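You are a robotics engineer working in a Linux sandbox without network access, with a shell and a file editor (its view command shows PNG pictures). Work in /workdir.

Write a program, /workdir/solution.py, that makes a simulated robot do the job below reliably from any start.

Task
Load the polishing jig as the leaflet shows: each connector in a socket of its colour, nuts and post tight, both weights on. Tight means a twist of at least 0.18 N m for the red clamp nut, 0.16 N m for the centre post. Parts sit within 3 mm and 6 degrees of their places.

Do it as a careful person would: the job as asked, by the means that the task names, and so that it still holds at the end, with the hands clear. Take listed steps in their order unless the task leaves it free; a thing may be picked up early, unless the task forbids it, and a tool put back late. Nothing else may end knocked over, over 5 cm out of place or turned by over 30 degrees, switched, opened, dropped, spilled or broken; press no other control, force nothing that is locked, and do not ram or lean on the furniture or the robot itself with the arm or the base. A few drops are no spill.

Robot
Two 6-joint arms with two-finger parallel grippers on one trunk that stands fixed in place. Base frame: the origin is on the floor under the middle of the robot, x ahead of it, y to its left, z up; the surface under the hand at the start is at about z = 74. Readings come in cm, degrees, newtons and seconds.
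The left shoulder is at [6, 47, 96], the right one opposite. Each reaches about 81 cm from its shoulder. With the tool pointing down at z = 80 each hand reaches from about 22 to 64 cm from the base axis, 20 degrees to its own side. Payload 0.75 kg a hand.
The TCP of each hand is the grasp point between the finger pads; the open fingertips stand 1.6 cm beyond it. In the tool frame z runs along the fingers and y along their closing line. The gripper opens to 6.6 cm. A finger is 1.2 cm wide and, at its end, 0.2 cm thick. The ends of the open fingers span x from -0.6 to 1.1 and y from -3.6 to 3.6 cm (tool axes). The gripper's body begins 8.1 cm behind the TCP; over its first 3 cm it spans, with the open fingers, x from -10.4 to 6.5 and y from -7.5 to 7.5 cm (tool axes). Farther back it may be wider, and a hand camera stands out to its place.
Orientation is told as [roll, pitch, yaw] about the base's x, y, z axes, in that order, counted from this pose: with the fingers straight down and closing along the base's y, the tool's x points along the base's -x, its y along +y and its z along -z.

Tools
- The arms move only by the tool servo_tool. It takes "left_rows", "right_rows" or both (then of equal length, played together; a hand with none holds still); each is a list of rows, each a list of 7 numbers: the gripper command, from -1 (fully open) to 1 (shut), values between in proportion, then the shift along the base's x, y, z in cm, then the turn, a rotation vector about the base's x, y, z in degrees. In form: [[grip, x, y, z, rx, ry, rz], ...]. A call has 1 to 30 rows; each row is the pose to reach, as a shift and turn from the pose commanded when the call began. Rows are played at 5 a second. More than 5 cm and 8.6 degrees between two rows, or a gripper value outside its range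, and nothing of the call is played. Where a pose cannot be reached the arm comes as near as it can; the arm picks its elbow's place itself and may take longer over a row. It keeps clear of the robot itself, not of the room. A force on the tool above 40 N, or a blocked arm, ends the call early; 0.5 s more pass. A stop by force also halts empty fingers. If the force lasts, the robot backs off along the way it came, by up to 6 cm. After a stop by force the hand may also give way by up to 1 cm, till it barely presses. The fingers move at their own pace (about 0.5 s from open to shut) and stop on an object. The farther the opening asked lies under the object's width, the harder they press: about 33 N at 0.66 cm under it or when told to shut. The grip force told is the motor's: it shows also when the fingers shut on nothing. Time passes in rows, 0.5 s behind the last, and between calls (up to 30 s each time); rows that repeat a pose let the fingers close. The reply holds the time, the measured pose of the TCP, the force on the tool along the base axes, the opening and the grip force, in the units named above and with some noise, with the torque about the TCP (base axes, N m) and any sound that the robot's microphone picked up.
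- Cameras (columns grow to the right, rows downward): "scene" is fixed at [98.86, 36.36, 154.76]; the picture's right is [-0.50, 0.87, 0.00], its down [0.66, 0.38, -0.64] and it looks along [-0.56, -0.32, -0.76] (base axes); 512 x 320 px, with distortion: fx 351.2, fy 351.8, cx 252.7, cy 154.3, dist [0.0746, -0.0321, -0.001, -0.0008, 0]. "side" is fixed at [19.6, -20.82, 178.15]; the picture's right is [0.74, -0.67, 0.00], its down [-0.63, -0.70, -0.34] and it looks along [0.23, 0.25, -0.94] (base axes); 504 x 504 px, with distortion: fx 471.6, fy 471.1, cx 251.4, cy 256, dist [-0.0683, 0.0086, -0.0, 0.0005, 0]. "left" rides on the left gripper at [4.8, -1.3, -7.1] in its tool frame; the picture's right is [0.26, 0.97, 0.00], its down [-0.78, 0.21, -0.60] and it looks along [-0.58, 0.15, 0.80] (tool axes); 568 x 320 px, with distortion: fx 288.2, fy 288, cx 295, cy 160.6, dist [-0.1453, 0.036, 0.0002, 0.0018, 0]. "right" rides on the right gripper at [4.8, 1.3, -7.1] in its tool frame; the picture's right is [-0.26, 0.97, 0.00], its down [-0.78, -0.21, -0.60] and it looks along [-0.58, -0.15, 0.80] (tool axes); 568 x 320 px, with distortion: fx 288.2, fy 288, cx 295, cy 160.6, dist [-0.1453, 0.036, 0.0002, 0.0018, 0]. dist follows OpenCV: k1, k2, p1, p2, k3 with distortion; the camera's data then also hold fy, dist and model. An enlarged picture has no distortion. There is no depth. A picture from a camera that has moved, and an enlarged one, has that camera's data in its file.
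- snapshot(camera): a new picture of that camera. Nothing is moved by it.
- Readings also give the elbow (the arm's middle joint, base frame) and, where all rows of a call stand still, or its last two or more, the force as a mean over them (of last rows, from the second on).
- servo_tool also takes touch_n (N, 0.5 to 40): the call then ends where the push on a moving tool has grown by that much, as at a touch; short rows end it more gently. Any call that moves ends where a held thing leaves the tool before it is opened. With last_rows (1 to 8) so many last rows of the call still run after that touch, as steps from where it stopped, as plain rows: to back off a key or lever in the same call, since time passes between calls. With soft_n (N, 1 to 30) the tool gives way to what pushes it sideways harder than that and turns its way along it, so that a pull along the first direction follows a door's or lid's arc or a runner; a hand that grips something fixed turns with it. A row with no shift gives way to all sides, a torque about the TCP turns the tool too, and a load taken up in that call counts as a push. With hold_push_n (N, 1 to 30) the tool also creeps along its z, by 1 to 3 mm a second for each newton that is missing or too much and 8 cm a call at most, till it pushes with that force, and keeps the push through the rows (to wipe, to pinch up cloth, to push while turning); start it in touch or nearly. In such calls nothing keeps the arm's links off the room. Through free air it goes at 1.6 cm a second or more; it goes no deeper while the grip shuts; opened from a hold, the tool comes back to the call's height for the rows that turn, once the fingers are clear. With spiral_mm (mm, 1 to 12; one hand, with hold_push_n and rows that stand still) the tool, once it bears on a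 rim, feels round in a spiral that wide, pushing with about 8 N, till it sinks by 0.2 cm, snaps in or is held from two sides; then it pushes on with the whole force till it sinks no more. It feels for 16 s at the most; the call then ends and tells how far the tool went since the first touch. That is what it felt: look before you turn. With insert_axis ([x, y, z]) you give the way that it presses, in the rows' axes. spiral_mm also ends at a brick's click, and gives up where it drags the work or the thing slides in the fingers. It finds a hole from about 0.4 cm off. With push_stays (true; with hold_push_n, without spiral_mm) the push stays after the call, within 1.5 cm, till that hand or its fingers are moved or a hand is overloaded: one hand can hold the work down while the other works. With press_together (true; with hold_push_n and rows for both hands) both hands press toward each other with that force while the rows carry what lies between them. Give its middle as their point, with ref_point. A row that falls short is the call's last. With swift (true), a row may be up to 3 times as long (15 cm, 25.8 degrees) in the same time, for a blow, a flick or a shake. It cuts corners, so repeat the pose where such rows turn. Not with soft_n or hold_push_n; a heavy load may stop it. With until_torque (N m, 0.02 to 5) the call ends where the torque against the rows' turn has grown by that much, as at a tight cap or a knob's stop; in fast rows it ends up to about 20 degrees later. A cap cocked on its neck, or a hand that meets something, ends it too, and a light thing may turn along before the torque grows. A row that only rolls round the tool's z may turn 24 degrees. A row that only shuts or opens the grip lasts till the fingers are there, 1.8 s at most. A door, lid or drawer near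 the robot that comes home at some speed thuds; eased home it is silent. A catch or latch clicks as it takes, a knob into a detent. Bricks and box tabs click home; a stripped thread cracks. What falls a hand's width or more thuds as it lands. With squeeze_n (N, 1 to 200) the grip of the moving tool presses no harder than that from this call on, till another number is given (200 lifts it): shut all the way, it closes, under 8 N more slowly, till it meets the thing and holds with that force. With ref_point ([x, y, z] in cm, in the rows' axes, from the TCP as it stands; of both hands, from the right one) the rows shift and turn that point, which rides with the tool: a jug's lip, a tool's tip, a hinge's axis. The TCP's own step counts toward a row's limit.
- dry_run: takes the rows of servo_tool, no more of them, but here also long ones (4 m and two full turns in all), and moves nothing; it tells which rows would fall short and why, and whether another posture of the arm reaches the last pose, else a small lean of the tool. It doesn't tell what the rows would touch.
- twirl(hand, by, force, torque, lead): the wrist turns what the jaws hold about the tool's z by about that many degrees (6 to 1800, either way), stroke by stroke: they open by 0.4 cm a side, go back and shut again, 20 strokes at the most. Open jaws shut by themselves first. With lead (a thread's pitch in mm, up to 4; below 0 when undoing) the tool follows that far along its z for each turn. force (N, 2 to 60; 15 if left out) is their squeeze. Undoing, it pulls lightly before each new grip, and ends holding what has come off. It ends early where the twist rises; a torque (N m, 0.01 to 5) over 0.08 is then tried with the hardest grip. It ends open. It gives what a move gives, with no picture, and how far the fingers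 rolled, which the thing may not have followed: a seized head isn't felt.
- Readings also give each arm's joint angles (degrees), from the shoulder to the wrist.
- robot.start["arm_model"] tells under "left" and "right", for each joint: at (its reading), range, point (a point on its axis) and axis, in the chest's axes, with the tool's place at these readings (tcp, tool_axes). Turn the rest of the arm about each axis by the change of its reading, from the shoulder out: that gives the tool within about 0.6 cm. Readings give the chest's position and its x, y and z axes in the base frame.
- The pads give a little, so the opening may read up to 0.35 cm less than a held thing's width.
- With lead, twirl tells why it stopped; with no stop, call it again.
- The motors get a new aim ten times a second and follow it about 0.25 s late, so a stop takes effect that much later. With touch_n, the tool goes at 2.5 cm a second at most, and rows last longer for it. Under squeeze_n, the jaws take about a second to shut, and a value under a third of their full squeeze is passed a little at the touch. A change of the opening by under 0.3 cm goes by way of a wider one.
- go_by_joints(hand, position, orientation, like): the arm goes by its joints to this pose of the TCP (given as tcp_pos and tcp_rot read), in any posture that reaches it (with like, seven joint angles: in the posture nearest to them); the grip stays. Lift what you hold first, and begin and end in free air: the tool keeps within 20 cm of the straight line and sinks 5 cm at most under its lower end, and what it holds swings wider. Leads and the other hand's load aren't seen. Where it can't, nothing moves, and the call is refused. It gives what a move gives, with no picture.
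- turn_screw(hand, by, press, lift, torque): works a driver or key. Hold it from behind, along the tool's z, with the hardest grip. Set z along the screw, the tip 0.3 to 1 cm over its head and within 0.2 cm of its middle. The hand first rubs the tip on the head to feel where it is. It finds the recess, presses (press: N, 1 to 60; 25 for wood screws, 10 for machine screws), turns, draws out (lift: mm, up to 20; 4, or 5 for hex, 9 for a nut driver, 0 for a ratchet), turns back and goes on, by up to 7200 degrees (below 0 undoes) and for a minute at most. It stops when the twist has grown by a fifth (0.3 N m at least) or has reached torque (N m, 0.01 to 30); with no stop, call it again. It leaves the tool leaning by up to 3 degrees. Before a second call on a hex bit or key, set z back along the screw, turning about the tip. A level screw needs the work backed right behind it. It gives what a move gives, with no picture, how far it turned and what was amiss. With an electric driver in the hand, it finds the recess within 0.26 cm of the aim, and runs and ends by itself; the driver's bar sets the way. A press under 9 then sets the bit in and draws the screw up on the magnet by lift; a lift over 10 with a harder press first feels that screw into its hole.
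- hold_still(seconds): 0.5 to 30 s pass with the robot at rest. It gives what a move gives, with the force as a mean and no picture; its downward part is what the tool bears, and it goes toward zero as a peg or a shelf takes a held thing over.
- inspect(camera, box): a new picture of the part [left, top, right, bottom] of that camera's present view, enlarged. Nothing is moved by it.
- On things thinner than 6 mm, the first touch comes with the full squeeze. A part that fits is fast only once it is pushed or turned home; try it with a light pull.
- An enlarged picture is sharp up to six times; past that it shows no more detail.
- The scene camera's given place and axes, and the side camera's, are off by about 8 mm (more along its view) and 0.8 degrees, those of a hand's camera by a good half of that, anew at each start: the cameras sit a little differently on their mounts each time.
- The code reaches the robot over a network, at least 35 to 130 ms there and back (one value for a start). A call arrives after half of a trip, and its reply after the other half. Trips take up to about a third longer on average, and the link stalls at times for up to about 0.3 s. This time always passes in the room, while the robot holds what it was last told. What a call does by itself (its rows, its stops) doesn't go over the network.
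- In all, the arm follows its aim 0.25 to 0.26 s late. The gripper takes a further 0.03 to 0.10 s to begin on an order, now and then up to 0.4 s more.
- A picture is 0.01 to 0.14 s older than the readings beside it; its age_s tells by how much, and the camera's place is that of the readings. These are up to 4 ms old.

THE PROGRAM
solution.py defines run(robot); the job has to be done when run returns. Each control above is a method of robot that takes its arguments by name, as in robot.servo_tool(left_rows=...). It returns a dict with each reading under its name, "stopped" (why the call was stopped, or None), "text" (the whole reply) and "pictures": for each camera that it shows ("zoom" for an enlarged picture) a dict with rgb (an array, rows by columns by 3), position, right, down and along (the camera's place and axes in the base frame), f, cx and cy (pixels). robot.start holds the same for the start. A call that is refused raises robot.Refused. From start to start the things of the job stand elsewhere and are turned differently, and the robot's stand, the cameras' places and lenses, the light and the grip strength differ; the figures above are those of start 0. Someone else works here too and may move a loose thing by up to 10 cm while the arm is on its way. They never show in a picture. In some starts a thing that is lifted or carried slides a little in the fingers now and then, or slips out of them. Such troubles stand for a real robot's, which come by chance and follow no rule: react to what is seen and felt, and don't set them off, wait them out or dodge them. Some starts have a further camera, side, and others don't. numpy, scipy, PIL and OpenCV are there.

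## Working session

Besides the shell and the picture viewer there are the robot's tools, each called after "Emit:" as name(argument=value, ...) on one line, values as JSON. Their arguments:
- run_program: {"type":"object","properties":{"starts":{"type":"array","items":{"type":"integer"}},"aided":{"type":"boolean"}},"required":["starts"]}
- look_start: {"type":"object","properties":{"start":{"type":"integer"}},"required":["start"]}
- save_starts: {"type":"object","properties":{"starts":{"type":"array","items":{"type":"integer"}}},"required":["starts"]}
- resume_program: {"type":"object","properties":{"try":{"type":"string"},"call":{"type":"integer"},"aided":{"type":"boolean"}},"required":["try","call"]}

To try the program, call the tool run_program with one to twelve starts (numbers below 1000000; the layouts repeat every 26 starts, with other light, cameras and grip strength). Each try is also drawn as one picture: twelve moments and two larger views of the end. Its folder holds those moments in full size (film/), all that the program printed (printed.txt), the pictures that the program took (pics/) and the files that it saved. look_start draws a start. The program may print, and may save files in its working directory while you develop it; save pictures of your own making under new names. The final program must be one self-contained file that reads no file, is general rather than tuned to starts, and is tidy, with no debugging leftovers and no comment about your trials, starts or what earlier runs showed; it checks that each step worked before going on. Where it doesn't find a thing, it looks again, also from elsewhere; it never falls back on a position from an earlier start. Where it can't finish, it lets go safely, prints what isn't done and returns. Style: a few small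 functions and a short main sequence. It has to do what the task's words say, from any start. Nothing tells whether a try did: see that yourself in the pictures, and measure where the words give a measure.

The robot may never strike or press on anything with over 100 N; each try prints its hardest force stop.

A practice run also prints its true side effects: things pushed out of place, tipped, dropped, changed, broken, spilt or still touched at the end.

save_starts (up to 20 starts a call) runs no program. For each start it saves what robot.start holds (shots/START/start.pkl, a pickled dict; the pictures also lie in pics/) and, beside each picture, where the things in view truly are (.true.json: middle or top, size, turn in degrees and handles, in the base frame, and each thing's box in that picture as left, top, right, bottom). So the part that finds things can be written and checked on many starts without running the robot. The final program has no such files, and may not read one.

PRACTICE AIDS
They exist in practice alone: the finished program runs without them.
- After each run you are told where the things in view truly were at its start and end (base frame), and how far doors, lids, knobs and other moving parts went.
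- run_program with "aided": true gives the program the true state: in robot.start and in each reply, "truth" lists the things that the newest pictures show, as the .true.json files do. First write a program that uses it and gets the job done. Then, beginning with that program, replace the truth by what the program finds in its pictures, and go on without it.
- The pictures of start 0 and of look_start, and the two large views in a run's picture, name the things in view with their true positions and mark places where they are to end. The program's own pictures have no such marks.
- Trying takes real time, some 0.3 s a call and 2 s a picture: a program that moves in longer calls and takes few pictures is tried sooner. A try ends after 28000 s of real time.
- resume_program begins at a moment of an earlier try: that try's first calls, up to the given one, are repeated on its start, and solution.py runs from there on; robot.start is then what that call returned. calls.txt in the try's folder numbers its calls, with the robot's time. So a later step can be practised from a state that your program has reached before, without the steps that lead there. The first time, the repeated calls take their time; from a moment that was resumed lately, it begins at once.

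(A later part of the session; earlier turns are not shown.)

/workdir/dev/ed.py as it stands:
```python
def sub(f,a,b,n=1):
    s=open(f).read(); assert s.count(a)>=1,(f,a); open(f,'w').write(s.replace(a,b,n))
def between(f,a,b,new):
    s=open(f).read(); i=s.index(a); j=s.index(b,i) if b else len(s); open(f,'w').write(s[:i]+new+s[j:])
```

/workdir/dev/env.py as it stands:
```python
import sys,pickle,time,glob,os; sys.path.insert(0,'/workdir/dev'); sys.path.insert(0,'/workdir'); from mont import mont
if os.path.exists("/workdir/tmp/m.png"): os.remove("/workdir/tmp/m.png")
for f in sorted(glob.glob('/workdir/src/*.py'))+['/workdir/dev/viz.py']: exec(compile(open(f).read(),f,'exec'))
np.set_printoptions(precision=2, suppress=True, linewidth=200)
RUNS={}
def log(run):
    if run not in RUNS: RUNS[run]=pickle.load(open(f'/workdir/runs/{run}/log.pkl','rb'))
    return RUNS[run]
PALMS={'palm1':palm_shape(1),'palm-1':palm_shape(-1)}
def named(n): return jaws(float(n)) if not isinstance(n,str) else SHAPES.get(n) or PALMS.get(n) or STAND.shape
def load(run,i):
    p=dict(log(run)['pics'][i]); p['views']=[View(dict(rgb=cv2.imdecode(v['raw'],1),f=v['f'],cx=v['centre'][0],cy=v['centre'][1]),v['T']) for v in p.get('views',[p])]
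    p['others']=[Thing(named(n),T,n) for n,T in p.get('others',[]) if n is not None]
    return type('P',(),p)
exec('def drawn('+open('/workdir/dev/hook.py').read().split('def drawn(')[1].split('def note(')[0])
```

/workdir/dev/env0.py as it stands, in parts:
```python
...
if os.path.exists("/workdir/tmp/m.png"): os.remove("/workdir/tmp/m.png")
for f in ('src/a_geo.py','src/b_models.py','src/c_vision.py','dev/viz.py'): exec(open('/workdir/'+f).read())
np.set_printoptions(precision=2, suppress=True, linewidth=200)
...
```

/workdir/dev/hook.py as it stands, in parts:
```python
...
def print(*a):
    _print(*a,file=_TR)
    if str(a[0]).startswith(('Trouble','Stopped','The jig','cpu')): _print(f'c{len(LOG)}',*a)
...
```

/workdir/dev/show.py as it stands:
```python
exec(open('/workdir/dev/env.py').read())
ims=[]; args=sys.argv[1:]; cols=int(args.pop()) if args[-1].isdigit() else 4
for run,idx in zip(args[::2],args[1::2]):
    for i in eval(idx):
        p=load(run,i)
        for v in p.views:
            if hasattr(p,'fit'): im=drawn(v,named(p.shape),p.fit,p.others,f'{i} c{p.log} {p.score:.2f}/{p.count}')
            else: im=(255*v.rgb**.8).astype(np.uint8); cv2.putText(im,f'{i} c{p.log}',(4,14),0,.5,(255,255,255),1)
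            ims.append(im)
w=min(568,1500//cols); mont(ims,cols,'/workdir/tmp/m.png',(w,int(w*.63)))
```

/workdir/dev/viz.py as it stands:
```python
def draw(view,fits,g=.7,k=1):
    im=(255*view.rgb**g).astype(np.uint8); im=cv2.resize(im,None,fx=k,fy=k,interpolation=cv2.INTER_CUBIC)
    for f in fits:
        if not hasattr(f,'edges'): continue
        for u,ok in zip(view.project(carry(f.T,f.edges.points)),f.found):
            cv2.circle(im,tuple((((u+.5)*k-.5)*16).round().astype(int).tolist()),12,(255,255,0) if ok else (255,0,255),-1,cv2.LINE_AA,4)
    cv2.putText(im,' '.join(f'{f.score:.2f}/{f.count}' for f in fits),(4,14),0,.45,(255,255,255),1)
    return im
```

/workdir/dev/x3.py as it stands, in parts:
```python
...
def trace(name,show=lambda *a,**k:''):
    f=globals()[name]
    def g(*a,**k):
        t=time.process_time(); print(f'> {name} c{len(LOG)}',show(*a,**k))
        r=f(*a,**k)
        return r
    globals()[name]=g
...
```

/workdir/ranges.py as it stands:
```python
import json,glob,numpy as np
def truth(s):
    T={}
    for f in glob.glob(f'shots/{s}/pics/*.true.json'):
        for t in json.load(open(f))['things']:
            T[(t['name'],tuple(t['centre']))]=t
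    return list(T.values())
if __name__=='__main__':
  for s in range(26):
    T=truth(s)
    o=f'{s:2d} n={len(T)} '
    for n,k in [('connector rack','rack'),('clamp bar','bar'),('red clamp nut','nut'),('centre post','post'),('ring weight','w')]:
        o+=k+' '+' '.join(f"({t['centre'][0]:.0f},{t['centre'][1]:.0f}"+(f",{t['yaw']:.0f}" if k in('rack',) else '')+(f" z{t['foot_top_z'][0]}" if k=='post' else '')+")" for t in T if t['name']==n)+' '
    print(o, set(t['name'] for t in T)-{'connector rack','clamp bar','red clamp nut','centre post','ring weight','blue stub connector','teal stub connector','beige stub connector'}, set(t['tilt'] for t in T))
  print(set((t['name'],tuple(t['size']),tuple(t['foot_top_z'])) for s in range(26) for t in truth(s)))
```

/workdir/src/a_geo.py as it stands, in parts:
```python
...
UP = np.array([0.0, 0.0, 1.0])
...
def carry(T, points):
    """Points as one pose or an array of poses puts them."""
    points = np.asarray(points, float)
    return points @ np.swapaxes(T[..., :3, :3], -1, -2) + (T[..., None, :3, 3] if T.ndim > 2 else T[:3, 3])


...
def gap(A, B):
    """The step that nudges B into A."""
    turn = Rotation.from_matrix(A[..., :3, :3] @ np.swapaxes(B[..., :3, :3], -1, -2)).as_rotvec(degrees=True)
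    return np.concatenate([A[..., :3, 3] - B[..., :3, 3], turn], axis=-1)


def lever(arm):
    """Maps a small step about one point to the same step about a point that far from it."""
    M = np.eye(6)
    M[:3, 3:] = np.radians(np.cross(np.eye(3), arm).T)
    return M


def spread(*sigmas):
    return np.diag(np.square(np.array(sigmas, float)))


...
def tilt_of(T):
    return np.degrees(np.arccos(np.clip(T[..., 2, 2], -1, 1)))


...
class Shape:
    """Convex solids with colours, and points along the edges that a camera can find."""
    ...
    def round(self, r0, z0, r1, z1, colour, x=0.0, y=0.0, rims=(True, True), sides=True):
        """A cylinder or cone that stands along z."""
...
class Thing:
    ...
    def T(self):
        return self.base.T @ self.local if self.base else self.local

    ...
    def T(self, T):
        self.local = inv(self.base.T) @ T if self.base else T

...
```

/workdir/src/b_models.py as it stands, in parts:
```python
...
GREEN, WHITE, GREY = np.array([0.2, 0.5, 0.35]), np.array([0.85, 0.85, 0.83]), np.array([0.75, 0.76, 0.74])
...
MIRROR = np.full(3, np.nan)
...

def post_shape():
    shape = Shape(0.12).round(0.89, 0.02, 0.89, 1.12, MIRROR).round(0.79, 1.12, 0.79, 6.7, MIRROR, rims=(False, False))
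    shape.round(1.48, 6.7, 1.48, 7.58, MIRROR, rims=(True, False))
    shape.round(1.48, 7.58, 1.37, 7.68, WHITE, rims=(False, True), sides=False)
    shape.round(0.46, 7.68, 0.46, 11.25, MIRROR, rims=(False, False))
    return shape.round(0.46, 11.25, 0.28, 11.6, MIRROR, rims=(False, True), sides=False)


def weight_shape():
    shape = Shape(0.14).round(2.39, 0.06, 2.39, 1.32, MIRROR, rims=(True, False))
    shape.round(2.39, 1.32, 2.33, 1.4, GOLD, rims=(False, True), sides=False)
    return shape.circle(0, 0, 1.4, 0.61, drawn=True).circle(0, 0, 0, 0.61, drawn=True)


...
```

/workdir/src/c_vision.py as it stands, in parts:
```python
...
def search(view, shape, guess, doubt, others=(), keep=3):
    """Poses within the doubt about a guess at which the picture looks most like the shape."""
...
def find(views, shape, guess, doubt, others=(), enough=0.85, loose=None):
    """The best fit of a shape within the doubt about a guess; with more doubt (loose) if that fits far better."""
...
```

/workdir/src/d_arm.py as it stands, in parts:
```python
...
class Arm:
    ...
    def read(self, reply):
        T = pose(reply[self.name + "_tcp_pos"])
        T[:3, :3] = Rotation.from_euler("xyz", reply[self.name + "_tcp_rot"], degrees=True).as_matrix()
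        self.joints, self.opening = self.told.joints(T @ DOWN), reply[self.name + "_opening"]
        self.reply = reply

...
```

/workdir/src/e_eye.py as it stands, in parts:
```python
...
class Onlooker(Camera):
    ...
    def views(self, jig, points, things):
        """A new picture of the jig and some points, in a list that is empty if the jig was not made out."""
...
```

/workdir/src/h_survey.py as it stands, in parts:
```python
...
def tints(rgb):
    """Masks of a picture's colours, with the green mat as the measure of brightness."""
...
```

View /workdir/tmp/m.png

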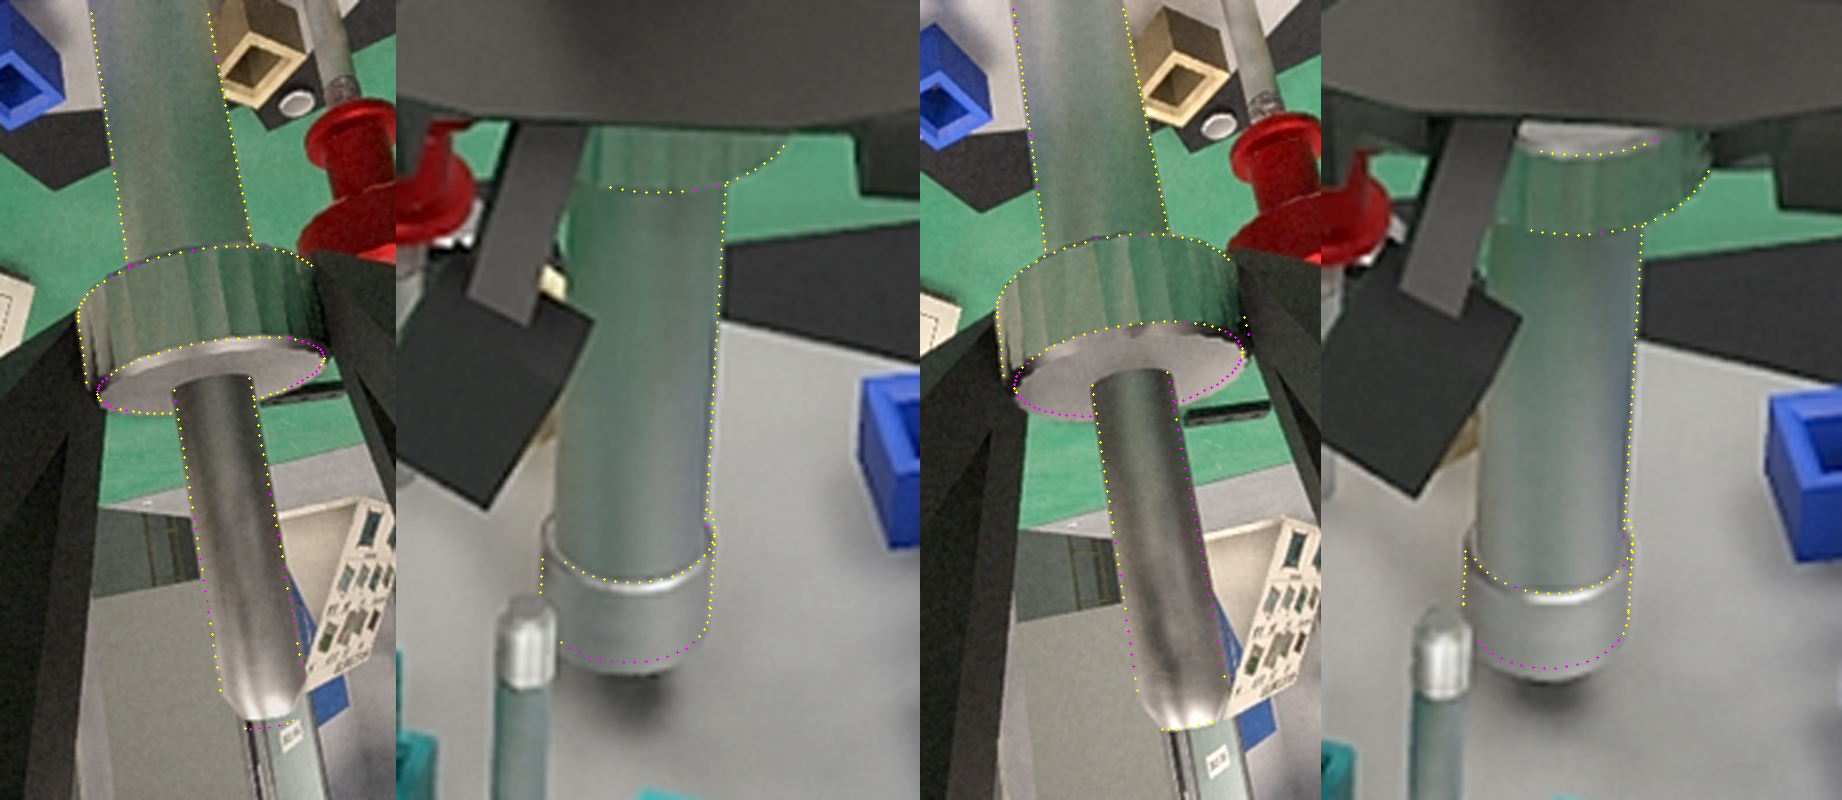

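```bash
cd /workdir && cat > tmp/t6.py <<'E'
exec(open('/workdir/dev/env.py').read())
run='027_start3'; L=log(run)['log']
def mk(c0=1.05,c1=1.2,rs=0.79,rc=0.89,k0=6.7,k1=7.58,rt=1.37,rr=.46,rk=1.48,two=True,foot=0.0):
    shape = Shape(0.12).round(rc, foot, rc, c0, MIRROR).round(rc,c0,rs,c1,MIRROR,rims=(False,True),sides=False).round(rs, c1, rs, k0, MIRROR, rims=(False, False))
    shape.round(rk, k0, rk, k1, MIRROR, rims=(True, two))
    shape.round(rk, k1, rt, 7.68, MIRROR, rims=(False, True), sides=False)
    shape.round(rr, 7.68, rr, 11.25, MIRROR, rims=(False, False))
    return shape.round(rr, 11.25, 0.28, 11.6, MIRROR, rims=(False, True), sides=False)
idx=[i for i,q in enumerate(log(run)['pics']) if q.get('shape')=='post' and i>=149 and i<179]
P={i:load(run,i) for i in idx}
def ev(S,verbose=False):
    out=[]
    for i in idx:
        p=P[i]; jig=[t for t in p.others if t.kind=='jig']
        if not jig: continue
        jig=jig[0]; tr=L[p.log-1]['o'].get('truth',[]); t=[t for t in tr if t['name']=='centre post']
        if not t: continue
        t=t[0]
        f=find(p.views,S,p.guess,p.doubt+lever(-p.guess[:3,2]*7)@spread(0,0,0,2,2,0)@lever(-p.guess[:3,2]*7).T,p.others,0.7)
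        c=carry(f.T,UP*5.8)-jig.T[:3,3]; tc=np.array(t['centre'])-(56,2,76.2)
        out.append([*(c-tc),tilt_of(f.T)-t['tilt'],f.score])
        if verbose: print(i,len(p.views),f'{f.score:.2f}',c-tc,f'{tilt_of(f.T):.1f}',t['tilt'],gap(f.T,jig.T)[:5])
    o=np.array(out); return np.sqrt((o[:,:4]**2).mean(0)),o.mean(0)
if __name__=='__main__':
    print(ev(mk(),True))
    for kw in (dict(two=False),dict(c0=1.0,c1=1.15),dict(c0=1.1,c1=1.25),dict(rs=.77),dict(rs=.81),dict(rk=1.5,rt=1.39),dict(rr=.48),dict(rr=.44),dict(k0=6.65),dict(k0=6.75),dict(foot=-.05),dict(k1=7.55)):
        print(kw,*ev(mk(**kw)))
E
python3 tmp/t6.py
```

```text
152 2 0.73 [-0.05 -0.11  0.14] 2.6 4 [-0.14 -0.26  0.75 -2.05  1.7 ]
154 2 0.70 [-0.03 -0.07  0.1 ] 2.6 4 [-0.12 -0.22  0.71 -1.99  1.69]
156 2 0.70 [ 0.03 -0.02  0.03] 1.1 2 [ 0.06  0.09  0.53 -0.6   0.94]
158 2 0.78 [ 0.03 -0.13  0.15] 0.4 0 [-0.01 -0.12  0.65  0.21  0.29]
160 2 0.66 [0.06 0.11 0.06] 0.8 0 [ 0.03  0.03  0.56 -0.58  0.58]
162 2 0.67 [-0.    0.21 -0.13] 4.8 3 [ 0.28  0.51  2.69  2.65 -4.24]
164 2 0.67 [0.06 0.13 0.06] 0.6 0 [ 0.01  0.01  0.56 -0.46 -0.42]
166 2 0.62 [ 0.17 -0.08 -0.08] 8.9 9 [-0.2   0.01  1.69  5.67 -7.26]
168 2 0.68 [ 0.07  0.06 -0.01] 5.9 6 [ 0.24  0.23  0.62  1.66 -5.89]
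170 2 0.64 [ 0.11  0.03 -0.08] 0.6 0 [-1.95 -1.72  1.42  0.3  -0.62]
172 2 0.71 [ 0.03  0.14 -0.04] 3.3 4 [-0.05 -0.27  0.57 -0.48 -3.44]
174 2 0.70 [ 0.04  0.1  -0.09] 0.6 1 [-1.8  -1.38  1.01 -0.14 -0.7 ]
176 2 0.75 [ 0.   -0.02  0.03] 6.8 7 [ 0.04  0.    0.68  3.28 -6.13]
178 2 0.70 [ 0.01 -0.06  0.1 ] 5.8 6 [-2.21 -1.45  1.53  3.67 -4.66]
(array([0.07, 0.1 , 0.09, 0.86]), array([ 0.04,  0.02,  0.02, -0.08,  0.69]))
{'two': False} [0.06 0.09 0.08 1.1 ] [ 0.04  0.01 -0.03  0.41  0.72]
{'c0': 1.0, 'c1': 1.15} [0.07 0.1  0.09 0.9 ] [ 0.04  0.03  0.02 -0.06  0.7 ]
{'c0': 1.1, 'c1': 1.25} [0.06 0.1  0.1  0.76] [0.04 0.02 0.02 0.04 0.69]
{'rs': 0.77} [0.07 0.1  0.09 0.65] [0.05 0.04 0.02 0.22 0.65]
{'rs': 0.81} [0.06 0.11 0.11 0.98] [ 0.02 -0.01  0.04 -0.2   0.73]
{'rk': 1.5, 'rt': 1.39} [0.07 0.1  0.09 0.77] [ 0.04  0.04  0.02 -0.    0.71]
{'rr': 0.48} [0.06 0.11 0.1  0.8 ] [ 0.04  0.01  0.03 -0.    0.72]
{'rr': 0.44} [0.06 0.1  0.1  0.69] [0.04 0.03 0.02 0.05 0.67]
{'k0': 6.65} [0.06 0.1  0.11 0.63] [0.04 0.02 0.03 0.14 0.72]
{'k0': 6.75} [0.07 0.11 0.09 0.99] [ 0.04  0.02  0.02 -0.09  0.7 ]
{'foot': -0.05} [0.07 0.1  0.08 1.03] [ 0.04  0.03  0.01 -0.13  0.69]
{'k1': 7.55} [0.07 0.1  0.08 0.91] [ 0.04  0.03  0.01 -0.15  0.69]
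```

```bash
cd /workdir && python3 - <<'E'
exec(open('dev/ed.py').read())
between('src/b_models.py','def post_shape','def weight_shape','''def post_shape():
    shape = Shape(0.12).round(0.89, 0, 0.89, 1.07, MIRROR).round(0.89, 1.07, 0.8, 1.22, MIRROR, sides=False)
    shape.round(0.8, 1.22, 0.8, 6.66, MIRROR, rims=(False, False)).round(1.49, 6.66, 1.49, 7.58, MIRROR)
    shape.round(1.49, 7.58, 1.38, 7.68, WHITE, rims=(False, True), sides=False)
    shape.round(0.48, 7.68, 0.48, 11.25, MIRROR, rims=(False, False))
    return shape.round(0.48, 11.25, 0.28, 11.6, MIRROR, rims=(False, True), sides=False)


'''.replace("MIRROR, sides=False)\n    shape.round(0.8,","MIRROR, rims=(False, True))\n    shape.round(0.8,"))
E
cat runs/027_start9/trace.txt | cut -c1-130; grep -n "overview\|post \|survey" runs/027_start1/trace.txt | cut -c1-130 | head -60
```

```text
  #0 overview left [ 25.12  20.05 106.15]
    #1 c6 6.6* 0.94/226 [ 0.14 -0.55 -0.45 -0.4   0.36 -0.26]
  #2 overview left [ 25.12  20.04 106.16]
  #3 overview left [ 39.9    9.93 106.05]
  #4 overview left [ 29.89  45.08 106.37]
    #5 c13 jig* 0.32/1047 [-2.96  5.25  3.08 -6.33 -0.54  6.44]
  #6 overview left [ 44.95  25.05 106.13]
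  #7 overview left [ 24.99  54.91 106.34]
  #8 overview left [ 40.12  29.94 106.15]
  #9 overview left [ 24.98   4.77 106.03]
cpu 2 pics 10
1:  #0 overview left [ 25.14  19.88 106.26]
3:  #2 overview left [ 25.14  19.87 106.26]
10:  #9 overview right [ 25.   -20.01 106.17]
12:  #11 overview right [ 40.21  -9.87 106.07]
14:  #13 overview right [ 40.21  -9.87 106.07]
15:  #14 overview right [ 30.04 -44.98 106.53]
22:> survey c46 ['leaflet']
23:  #21 overview left [ 25.17  20.13 106.13]
26:> survey c51 ['rack']
27:  #24 overview left [ 25.07  20.06 106.24]
28:  #25 overview left [ 39.99   9.82 105.88]
30:> survey c59 ['nut rest', 'post rest', 'weight', 'nut', 'bar', 'post']
31:  #27 overview left [ 25.03  20.03 106.21]
43:  #39 overview left [ 40.03   9.89 105.9 ]
44:  #40 overview left [ 30.07  45.17 106.45]
59:  #55 overview left [ 45.14  24.95 106.1 ]
60:  #56 overview left [ 24.85  55.01 106.36]
71:  #67 overview left [ 40.04  29.95 106.08]
72:  #68 overview left [ 24.94   4.83 106.02]
73:  #69 overview right [ 25.02 -20.05 106.15]
74:    #70 c94 post rest* 0.63/159 [-0.43  0.01  0.77  0.05 -0.24 -0.09]
75:  #71 overview right [ 40.1  -10.03 106.03]
77:  #73 overview right [ 30.01 -44.88 106.42]
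81:  #77 overview right [ 45.07 -24.83 106.01]
82:  #78 overview right [ 24.99 -54.9  106.37]
83:  #79 overview right [ 40.11 -29.98 106.06]
84:  #80 overview right [ 25.02  -4.77 106.07]
98:CHECKPOINT survey 144
222:> survey c430 ['post']
223:  #179 overview left [ 25.04  19.96 106.11]
225:  #181 overview left [ 39.95   9.75 106.09]
226:  #182 overview left [ 30.06  44.99 106.34]
229:  #185 overview left [ 45.19  24.97 106.02]
230:  #186 overview left [ 25.02  55.03 106.39]
233:  #189 overview left [ 40.12  29.99 106.22]
234:  #190 overview left [ 25.11   4.88 105.96]
235:  #191 overview right [ 24.99 -20.12 106.64]
236:  #192 overview right [ 40.18  -9.61 104.28]
238:  #194 overview right [ 29.95 -44.81 106.72]
241:  #197 overview right [ 45.6  -24.56 104.67]
242:  #198 overview right [ 25.05 -54.91 106.86]
243:  #199 overview right [ 40.82 -29.57 105.02]
244:  #200 overview right [ 25.36  -4.27 104.63]
```

```bash
cd /workdir && python3 dev/show.py 027_start9 '[2,3,4,6,8,9]' 027_start1 '[27,39,68,69,71,80]' 3
```

```text
(no output)
```

View /workdir/tmp/m.png

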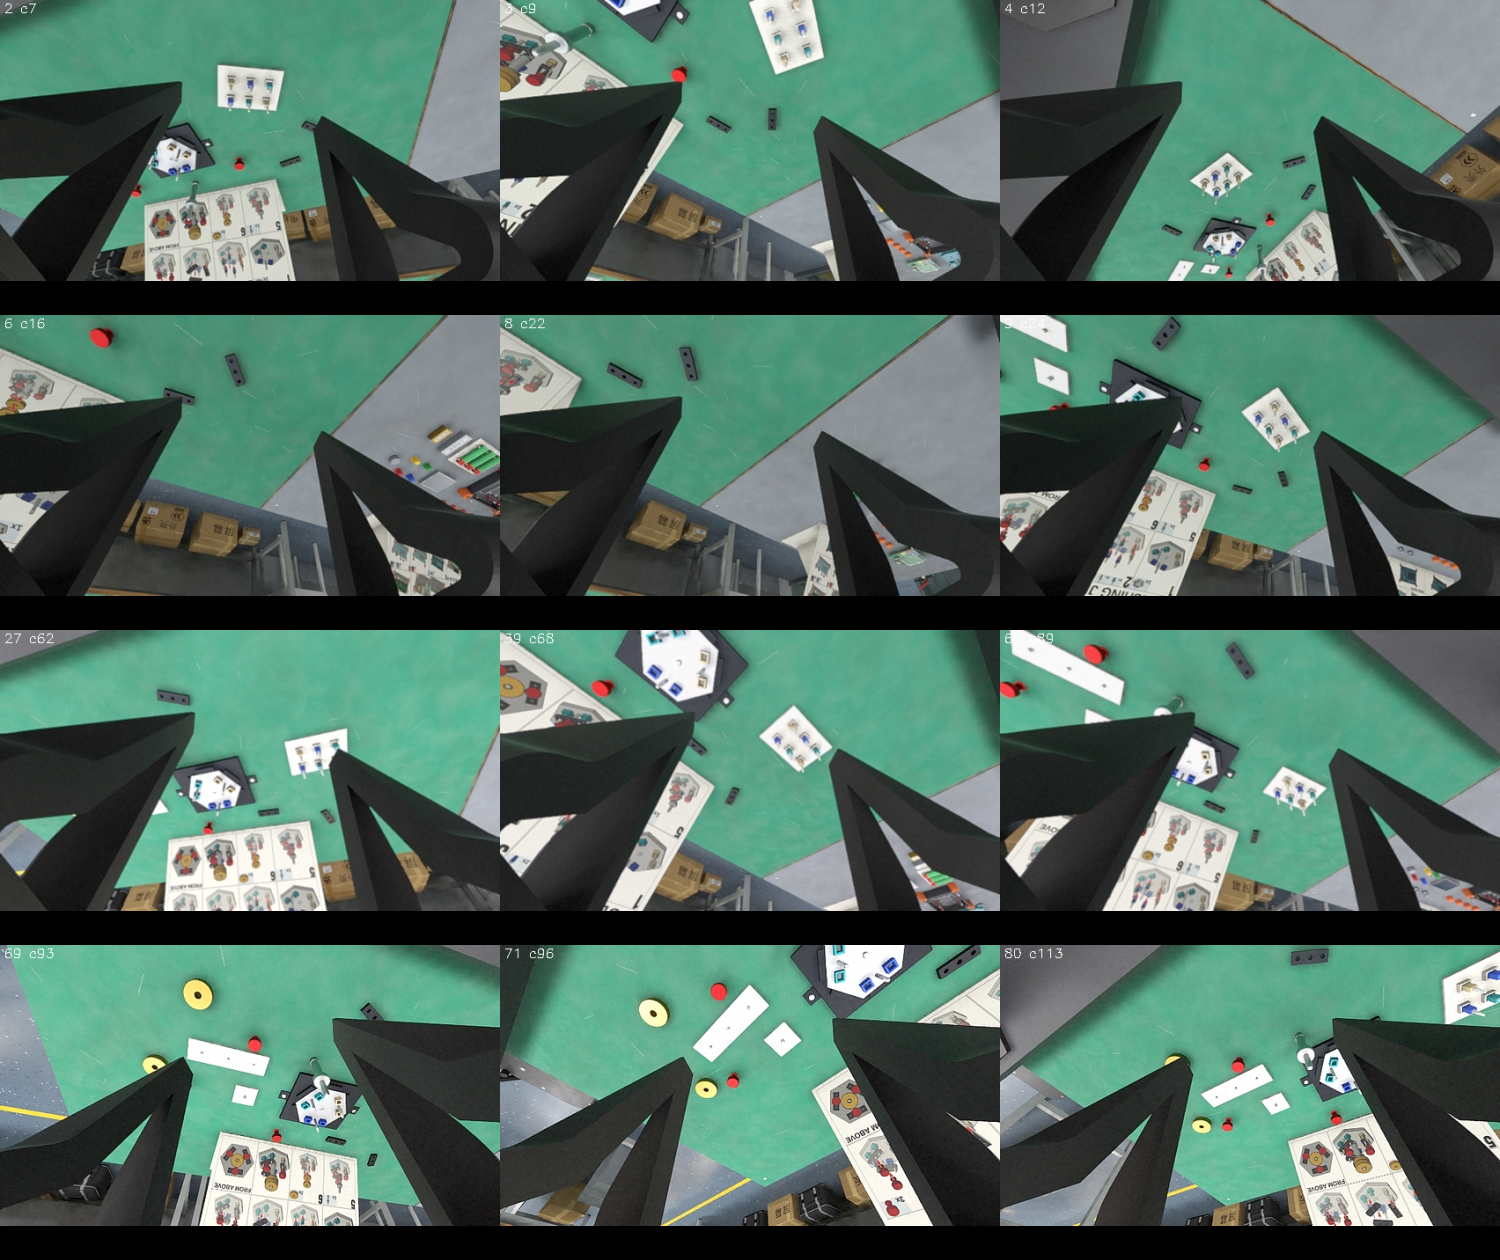

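```bash
cd /workdir && grep -n "Trouble\|set_down\|survey\|Stopped" runs/026_start1/trace.txt | cut -c1-150 | head -30; awk '/> survey.*blue/{c++} c>=1' runs/026_start1/trace.txt | awk '/Trouble/{d++} d>=0' | grep -A45 "> survey" | tail -50 | cut -c1-120
```

```text
19:> survey c36 ['leaflet']
23:> survey c41 ['rack']
27:> survey c49 ['nut rest', 'post rest', 'weight', 'nut', 'bar', 'post']
98:CHECKPOINT survey 131
204:Trouble with a beige connector: it would not go on.
205:> set_down c570 [35.5 16.5 74. ] tilt 0
208:> survey c592 ['post', 'beige']
254:Trouble with a beige connector: the arm was stopped.
255:> survey c711 ['post', 'beige']
285:Trouble with a beige connector: the fingers missed it.
286:> survey c771 ['post', 'beige']
308:> survey c813 ['post', 'beige']
330:Trouble with a beige connector: no such part was found.
331:> survey c855 ['post', 'beige']
353:> survey c897 ['post', 'beige']
375:Trouble with a beige connector: no such part was found.
376:> survey c939 ['post', 'beige']
398:> survey c981 ['post', 'beige']
420:Trouble with a beige connector: no such part was found.
421:> survey c1023 ['post', 'beige']
443:> survey c1065 ['post', 'beige']
466:Trouble with a beige connector: no such part was found.
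467:> survey c1108 ['beige']
482:> survey c1146 ['beige']
497:Trouble with a beige connector: no such part was found.
498:> survey c1184 ['beige']
513:Stopped: it did not work in several tries. Not done: a beige connector, a beige connector, a teal connector, a teal connector, the bar on the blue
```

```bash
cd /workdir && sed -n 308,330p runs/026_start1/trace.txt | cut -c1-120; python3 - <<'E'
import re
t=open('/workdir/runs/026_start1/trace.txt').read().split('\n')[308:330]
print([int(re.search(r'#(\d+)',l).group(1)) for l in t if 'overview' in l])
E
python3 dev/show.py 026_start1 "[int(__import__('re').search(r'#(\d+)',l).group(1)) for l in open('/workdir/runs/026_start1/trace.txt').read().split('\n')[308:330] if '#' in l][:9]" 3
```

```text
> survey c813 ['post', 'beige']
  #213 overview left [ 25.49  19.09 106.99]
  #214 overview left [ 40.57   9.31 105.93]
  #215 overview left [ 29.95  44.7  106.95]
    #216 c822 post 0.38/173 [-0.79  1.93  0.31 46.12 11.03 -4.24]
    #217 c822 post 0.43/223 [  0.34  -1.33  -0.03 -36.42  -9.28  -1.1 ]
  #218 overview left [ 45.6   24.01 106.36]
  #219 overview left [ 24.97  54.47 107.01]
    #220 c828 post 0.20/274 [ 0.65  0.44  0.3  -0.01 -0.    4.01]
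    #221 c828 post 0.35/227 [ -0.22  -1.23  -0.23 -29.02  -5.32   5.94]
  #222 overview left [ 41.05  28.88 106.74]
  #223 overview left [ 25.12   3.76 106.24]
  #224 overview right [ 24.97 -19.9  105.9 ]
  #225 overview right [ 40.09  -9.99 105.78]
    #226 c840 post 0.10/277 [ 0.05  0.01  0.07 -0.01 -0.03  0.  ]
  #227 overview right [ 29.99 -44.91 106.28]
    #228 c844 post 0.45/253 [-0.18  1.19  0.11 -0.    0.   -3.76]
    #229 c844 post 0.35/269 [ 1.4   0.56  0.05 -0.11  0.02 -7.24]
  #230 overview right [ 45.06 -24.84 105.88]
  #231 overview right [ 25.02 -54.87 106.33]
  #232 overview right [ 40.12 -30.04 105.96]
  #233 overview right [ 25.26  -4.93 105.81]
Trouble with a beige connector: no such part was found.
[213, 214, 215, 218, 219, 222, 223, 224, 225, 227, 230, 231, 232, 233]
```

View /workdir/tmp/m.png

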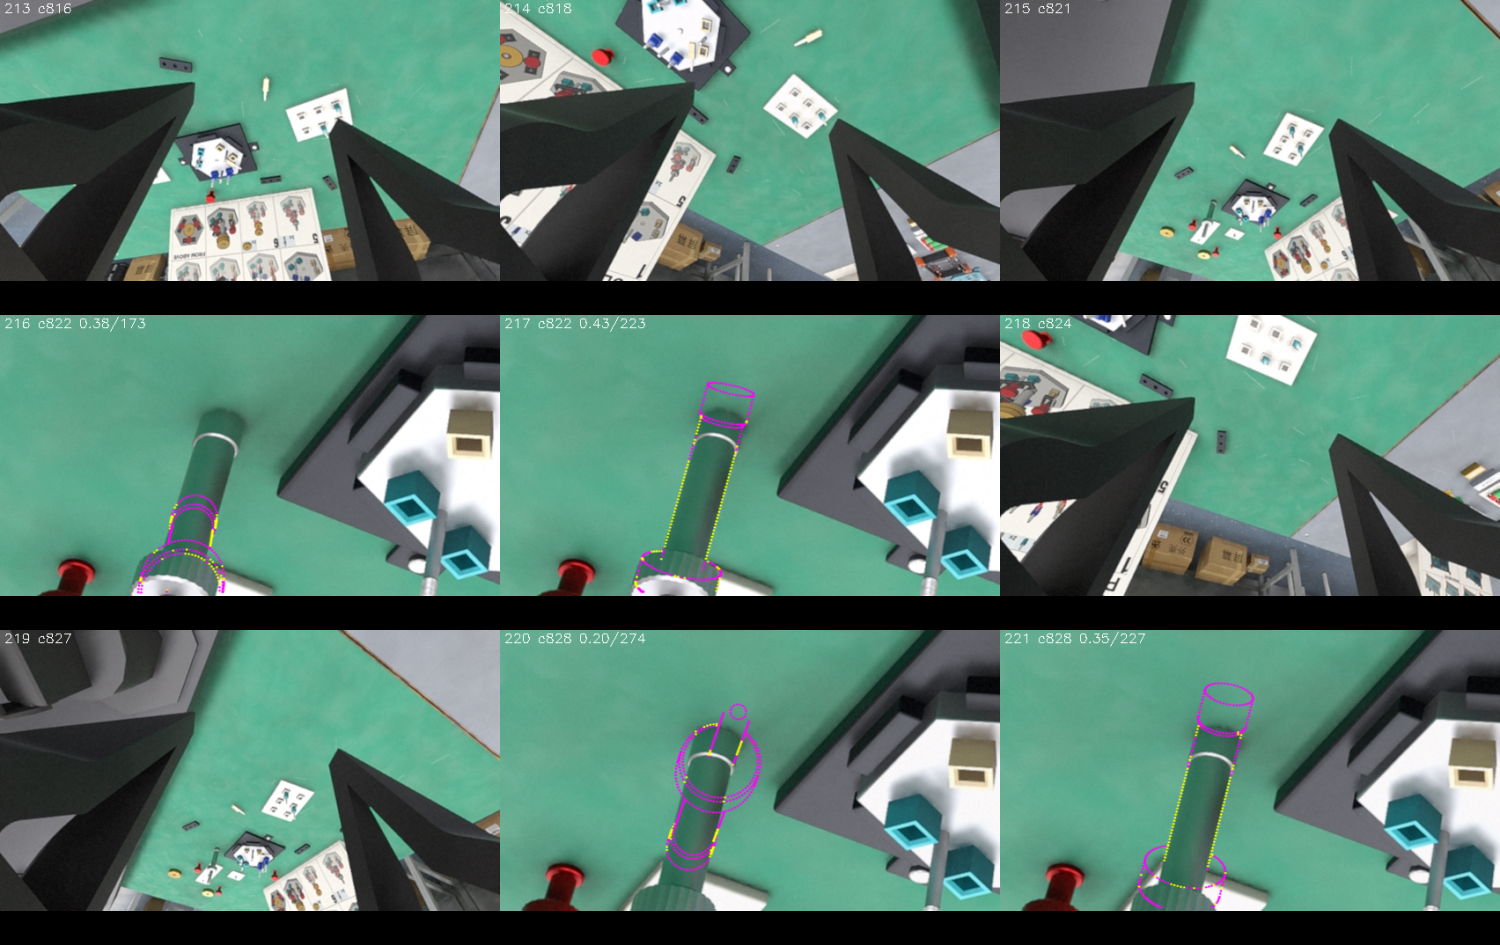

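```bash
cd /workdir && cat > tmp/t7.py <<'E'
exec(open('/workdir/dev/env.py').read())
v=load('026_start1',214).views[0]; hsv=cv2.cvtColor(cv2.GaussianBlur(v.rgb,(0,0),.7),cv2.COLOR_RGB2HSV); k=568/500
for name,(x,y) in dict(body=(314*k,35*k),boot=(300*k,43*k),rack=(300*k,85*k),plate=(180*k,20*k),mat=(400*k,50*k)).items(): print(name,hsv[int(y)-1:int(y)+2,int(x)-1:int(x)+2].reshape(-1,3).mean(0))
for r in sorted(glob.glob('runs/02[67]*')):
    r=r[5:]; i=[i for i,p in enumerate(log(r)['pics']) if p.get('shape')=='overview']
    for j in (i[0],[j for j in i if log(r)['pics'][j]['side']==1][0:1]):
        if j==[]: continue
        j=j if isinstance(j,int) else j[0]
        v=load(r,j).views[0]; t=tints(v.rgb); hsv=cv2.cvtColor(cv2.GaussianBlur(v.rgb,(0,0),.7),cv2.COLOR_RGB2HSV); w=t['white']&(hsv[...,2]>.9); g=~t['odd']
        print(r,j,'white',np.median(hsv[w],0) if w.any() else '','mat',np.median(hsv[g],0))
E
python3 tmp/t7.py
```

```text
body [54.68  0.16  0.96]
boot [152.96   0.05   0.92]
rack [194.68   0.01   0.99]
plate [299.77   0.01   0.99]
mat [157.79   0.56   0.62]
026_start0 0 white [193.17   0.02   0.91] mat [152.62   0.54   0.54]
026_start0 9 white [52.19  0.1   0.93] mat [151.08   0.52   0.61]
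026_start1 0 white [44.99  0.03  0.93] mat [156.96   0.54   0.59]
026_start1 9 white [47.12  0.06  0.94] mat [155.31   0.53   0.62]
026_start3 0 white [36.97  0.18  0.93] mat [145.43   0.5    0.56]
026_start3 9 white [41.22  0.16  0.99] mat [144.92   0.48   0.62]
027_start0 0 white [193.07   0.02   0.91] mat [152.61   0.54   0.54]
027_start0 9 white [52.18  0.1   0.94] mat [151.08   0.52   0.62]
027_start1 0 white [43.69  0.04  0.92] mat [156.97   0.54   0.58]
027_start1 9 white [59.5   0.03  0.99] mat [155.3    0.52   0.69]
027_start3 0 white [36.94  0.18  0.94] mat [145.42   0.5    0.56]
027_start3 9 white [35.31  0.18  0.96] mat [144.94   0.49   0.58]
027_start5 0 white [57.12  0.11  0.96] mat [149.04   0.53   0.66]
027_start5 9 white [57.79  0.07  1.  ] mat [150.91   0.51   0.7 ]
027_start8 0 white [61.54  0.05  1.  ] mat [154.83   0.54   0.66]
027_start8 9 white [62.5   0.07  0.99] mat [152.85   0.53   0.67]
027_start9 0 white [114.29   0.03   0.91] mat [155.79   0.56   0.52]
```

```bash
cd /workdir && cat dev/lay.py; ls -t tmp/*.py | head -20; grep -l "lay.py" tmp/*.py dev/*.py; cat $(grep -l "lay.py" tmp/*.py | head -1)
```

```text
from ranges import truth as _truth
JIGS=[(51,2),(51,2),(51,7),(56,2),(51,-8),(51,2),(51,-3),(51,-8),(51,2),(51,-8),(51,2),(51,-8),(56,7),(56,-3),(51,2),(56,-8),(51,-8),(56,-3),(51,-3),(51,2),(51,2),(51,-8),(51,-3),(56,2),(56,-3),(51,2)]
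KIND={'clamp bar':'bar','red clamp nut':'nut','centre post':'post','ring weight':'weight','blue stub connector':'blue','teal stub connector':'teal','beige stub connector':'beige'}
class Fake:
    def __init__(s,side): s.side=side; s.true=Linkage(side); s.palm=palm_shape(side)
def layout(s):
    jx,jy=JIGS[s]; jig=Thing('jig',JIG,pose((jx,jy,PLATE_TOP)))
    th=[jig,Thing('l',LEAFLET,pose((jx+17,0,TABLE))),Thing('s',STAND,pose((0,0,TABLE)))]; seen=[]
    for t in _truth(s):
        if t['name'] in KIND and all(norm(np.array(t['centre'])-c)>.5 for c in seen):
            seen.append(np.array(t['centre'])); k=KIND[t['name']]; sh=SHAPES[k]
            th.append(Thing(k,sh,pose(t['centre'])@spin(2,t['yaw'])@spin(1,t['tilt'])@pose(-(sh.low+sh.high)/2)))
    return th
tmp/t7.py
tmp/t6.py
tmp/t4.py
tmp/t5.py
tmp/t3.py
tmp/t2.py
tmp/t1.py
tmp/fr2.py
tmp/fr.py
tmp/b.py
tmp/c.py
tmp/a.py
tmp/an.py
tmp/a.py
exec(open('/workdir/dev/env.py').read()); exec(open('/workdir/dev/lay.py').read())
H=[Fake(-1),Fake(1)]
for s in eval(sys.argv[1]):
    th=layout(s); jig=th[0]; t0=time.process_time(); o=f'{s} {JIGS[s]}: '
    seats=[(c,jig.T@st@so) for c,st in STATIONS.items() for so in SOCKETS]+[('bar',raised(jig.T@st,2.96)) for st in STATIONS.values()]+[('nut',raised(jig.T@st,3.26)) for st in STATIONS.values()]+[('post',jig.T),('weight',raised(jig.T,7.68)),('weight',raised(jig.T,9.08))]
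    done=[]
    for k,S in seats:
        p=next(t for t in th if t.kind==k and t not in done); done.append(p); o+=f' {k}'
        for leg in range(5):
            oth=[t for t in th if t is not p]
            try: h,g,E=plan(H,p,S,oth)
            except Trouble: o+=' FAIL'; p.T=S; break
            c=grasp_costs(h,p,p.T,oth)[g]+grasp_costs(h,p,E,oth)[g]
            o+=f" {'LR'[h.side>0]}{SLANTS[g[1]]}:{c:.1f}"; p.T=E
            if norm(E[:3,3]-S[:3,3])<.1: break
            if tilt_of(E)>95: p.T=resting(p,carry(E,GRIPS[k].point),np.degrees(np.arctan2(E[1,2],E[0,2])),GRIPS[k].lying)
    print(o,f'cpu {time.process_time()-t0:.0f}',flush=True)
```

```bash
cd /workdir && cat ranges.py | head -20; python3 - <<'E' 2>/dev/null | tail -32
import ranges
for t in ranges.truth(11): print({k:v for k,v in t.items() if k!='box'})
import pickle,glob,numpy as np
for r in ('027_start0','027_start3','027_start5','027_start8'):
    d=pickle.load(open(f'runs/{r}/state_survey.pkl','rb'))
    print(r,[(k,T[:2,3].round(1).tolist(),round(np.degrees(np.arctan2(T[1,0],T[0,0])))) for k,T,b in d['things'] if k in('jig','leaflet','rack','nut rest','post rest')], [(t['name'],t['centre'][:2],t['yaw']) for t in ranges.truth(int(r[9:])) if 'jig' in t['name'] or 'board' in t['name'] or 'rack' in t['name']])
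E
```

```text
import json,glob,numpy as np
def truth(s):
    T={}
    for f in glob.glob(f'shots/{s}/pics/*.true.json'):
        for t in json.load(open(f))['things']:
            T[(t['name'],tuple(t['centre']))]=t
    return list(T.values())
if __name__=='__main__':
  for s in range(26):
    T=truth(s)
    o=f'{s:2d} n={len(T)} '
    for n,k in [('connector rack','rack'),('clamp bar','bar'),('red clamp nut','nut'),('centre post','post'),('ring weight','w')]:
        o+=k+' '+' '.join(f"({t['centre'][0]:.0f},{t['centre'][1]:.0f}"+(f",{t['yaw']:.0f}" if k in('rack',) else '')+(f" z{t['foot_top_z'][0]}" if k=='post' else '')+")" for t in T if t['name']==n)+' '
    print(o, set(t['name'] for t in T)-{'connector rack','clamp bar','red clamp nut','centre post','ring weight','blue stub connector','teal stub connector','beige stub connector'}, set(t['tilt'] for t in T))
  print(set((t['name'],tuple(t['size']),tuple(t['foot_top_z'])) for s in range(26) for t in truth(s)))
{'name': 'blue stub connector', 'centre': [47.1, 13.7, 76.9], 'size': [1.0, 0.8, 4.6], 'yaw': -104.0, 'tilt': 0, 'foot_top_z': [74.6, 79.2]}
{'name': 'blue stub connector', 'centre': [50.1, 9.2, 76.9], 'size': [1.0, 0.8, 4.6], 'yaw': -104.0, 'tilt': 0, 'foot_top_z': [74.6, 79.2]}
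{'name': 'clamp bar', 'centre': [67.2, 21.4, 74.4], 'size': [5.6, 1.8, 0.8], 'yaw': 74.0, 'tilt': 0, 'foot_top_z': [74.0, 74.8]}
{'name': 'beige stub connector', 'centre': [46.2, 10.2, 76.9], 'size': [1.0, 0.8, 4.6], 'yaw': -104.0, 'tilt': 0, 'foot_top_z': [74.6, 79.2]}
{'name': 'beige stub connector', 'centre': [51.8, 16.2, 76.9], 'size': [1.0, 0.8, 4.6], 'yaw': -104.0, 'tilt': 0, 'foot_top_z': [74.6, 79.2]}
{'name': 'clamp bar', 'centre': [31.9, 12.4, 74.4], 'size': [5.6, 1.8, 0.8], 'yaw': -12.0, 'tilt': 0, 'foot_top_z': [74.0, 74.8]}
{'name': 'teal stub connector', 'centre': [47.9, 17.2, 76.9], 'size': [1.0, 0.8, 4.6], 'yaw': -104.0, 'tilt': 0, 'foot_top_z': [74.6, 79.2]}
{'name': 'teal stub connector', 'centre': [51.0, 12.7, 76.9], 'size': [1.0, 0.8, 4.6], 'yaw': -104.0, 'tilt': 0, 'foot_top_z': [74.6, 79.2]}
{'name': 'clamp bar', 'centre': [60.9, -21.3, 74.4], 'size': [5.6, 1.8, 0.8], 'yaw': 156.0, 'tilt': 0, 'foot_top_z': [74.0, 74.8]}
{'name': 'ring weight', 'centre': [52.8, -38.4, 74.7], 'size': [4.8, 4.8, 1.4], 'yaw': 160.0, 'tilt': 0, 'foot_top_z': [74.0, 75.4]}
{'name': 'ring weight', 'centre': [70.0, -50.2, 74.7], 'size': [4.8, 4.8, 1.4], 'yaw': 148.0, 'tilt': 0, 'foot_top_z': [74.0, 75.4]}
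{'name': 'red clamp nut', 'centre': [62.3, 3.9, 75.4], 'size': [2.6, 2.6, 2.9], 'yaw': -12.0, 'tilt': 0, 'foot_top_z': [74.0, 76.9]}
{'name': 'red clamp nut', 'centre': [62.0, -29.6, 75.4], 'size': [2.6, 2.6, 2.9], 'yaw': -66.0, 'tilt': 0, 'foot_top_z': [74.0, 76.9]}
{'name': 'red clamp nut', 'centre': [61.2, -1.3, 75.4], 'size': [2.6, 2.6, 2.9], 'yaw': 156.0, 'tilt': 0, 'foot_top_z': [74.0, 76.9]}
{'name': 'centre post', 'centre': [58.5, 8.8, 79.8], 'size': [3.0, 3.0, 11.6], 'yaw': 171.0, 'tilt': 0, 'foot_top_z': [74.0, 85.6]}
{'name': 'nut board', 'centre': [44.5, -31.5, 74.6], 'size': [16.4, 4.8, 1.3], 'yaw': -90.0, 'tilt': 0, 'foot_top_z': [74.0, 75.3]}
027_start0 [('jig', [50.0, 1.7], 0), ('leaflet', [68.1, 5.9], 2), ('rack', [45.2, 27.3], 88), ('nut rest', [43.4, -22.1], 90), ('post rest', [51.6, -14.4], 90)] [('connector rack', [46.1, 27.7], -92.0)]
027_start3 [('jig', [56.9, 3.1], 1), ('leaflet', [72.2, -4.8], 9), ('rack', [44.4, 21.3], 103), ('post rest', [58.6, -13.9], -179), ('nut rest', [50.6, -20.8], 91)] [('connector rack', [43.7, 20.4], -77.0)]
027_start5 [('jig', [50.5, 2.0], 0), ('leaflet', [66.5, 4.8], -1), ('rack', [50.2, 28.4], 96), ('post rest', [52.1, -14.9], 0), ('nut rest', [44.1, -21.9], 90)] [('connector rack', [50.8, 28.6], -84.0)]
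027_start8 [('jig', [50.2, 1.0], -1), ('leaflet', [68.7, 0.0], 3), ('rack', [57.5, 23.9], 87), ('nut rest', [43.2, -22.7], 89), ('post rest', [51.5, -15.2], 89)] [('nut board', [44.5, -21.5], -90.0)]
```

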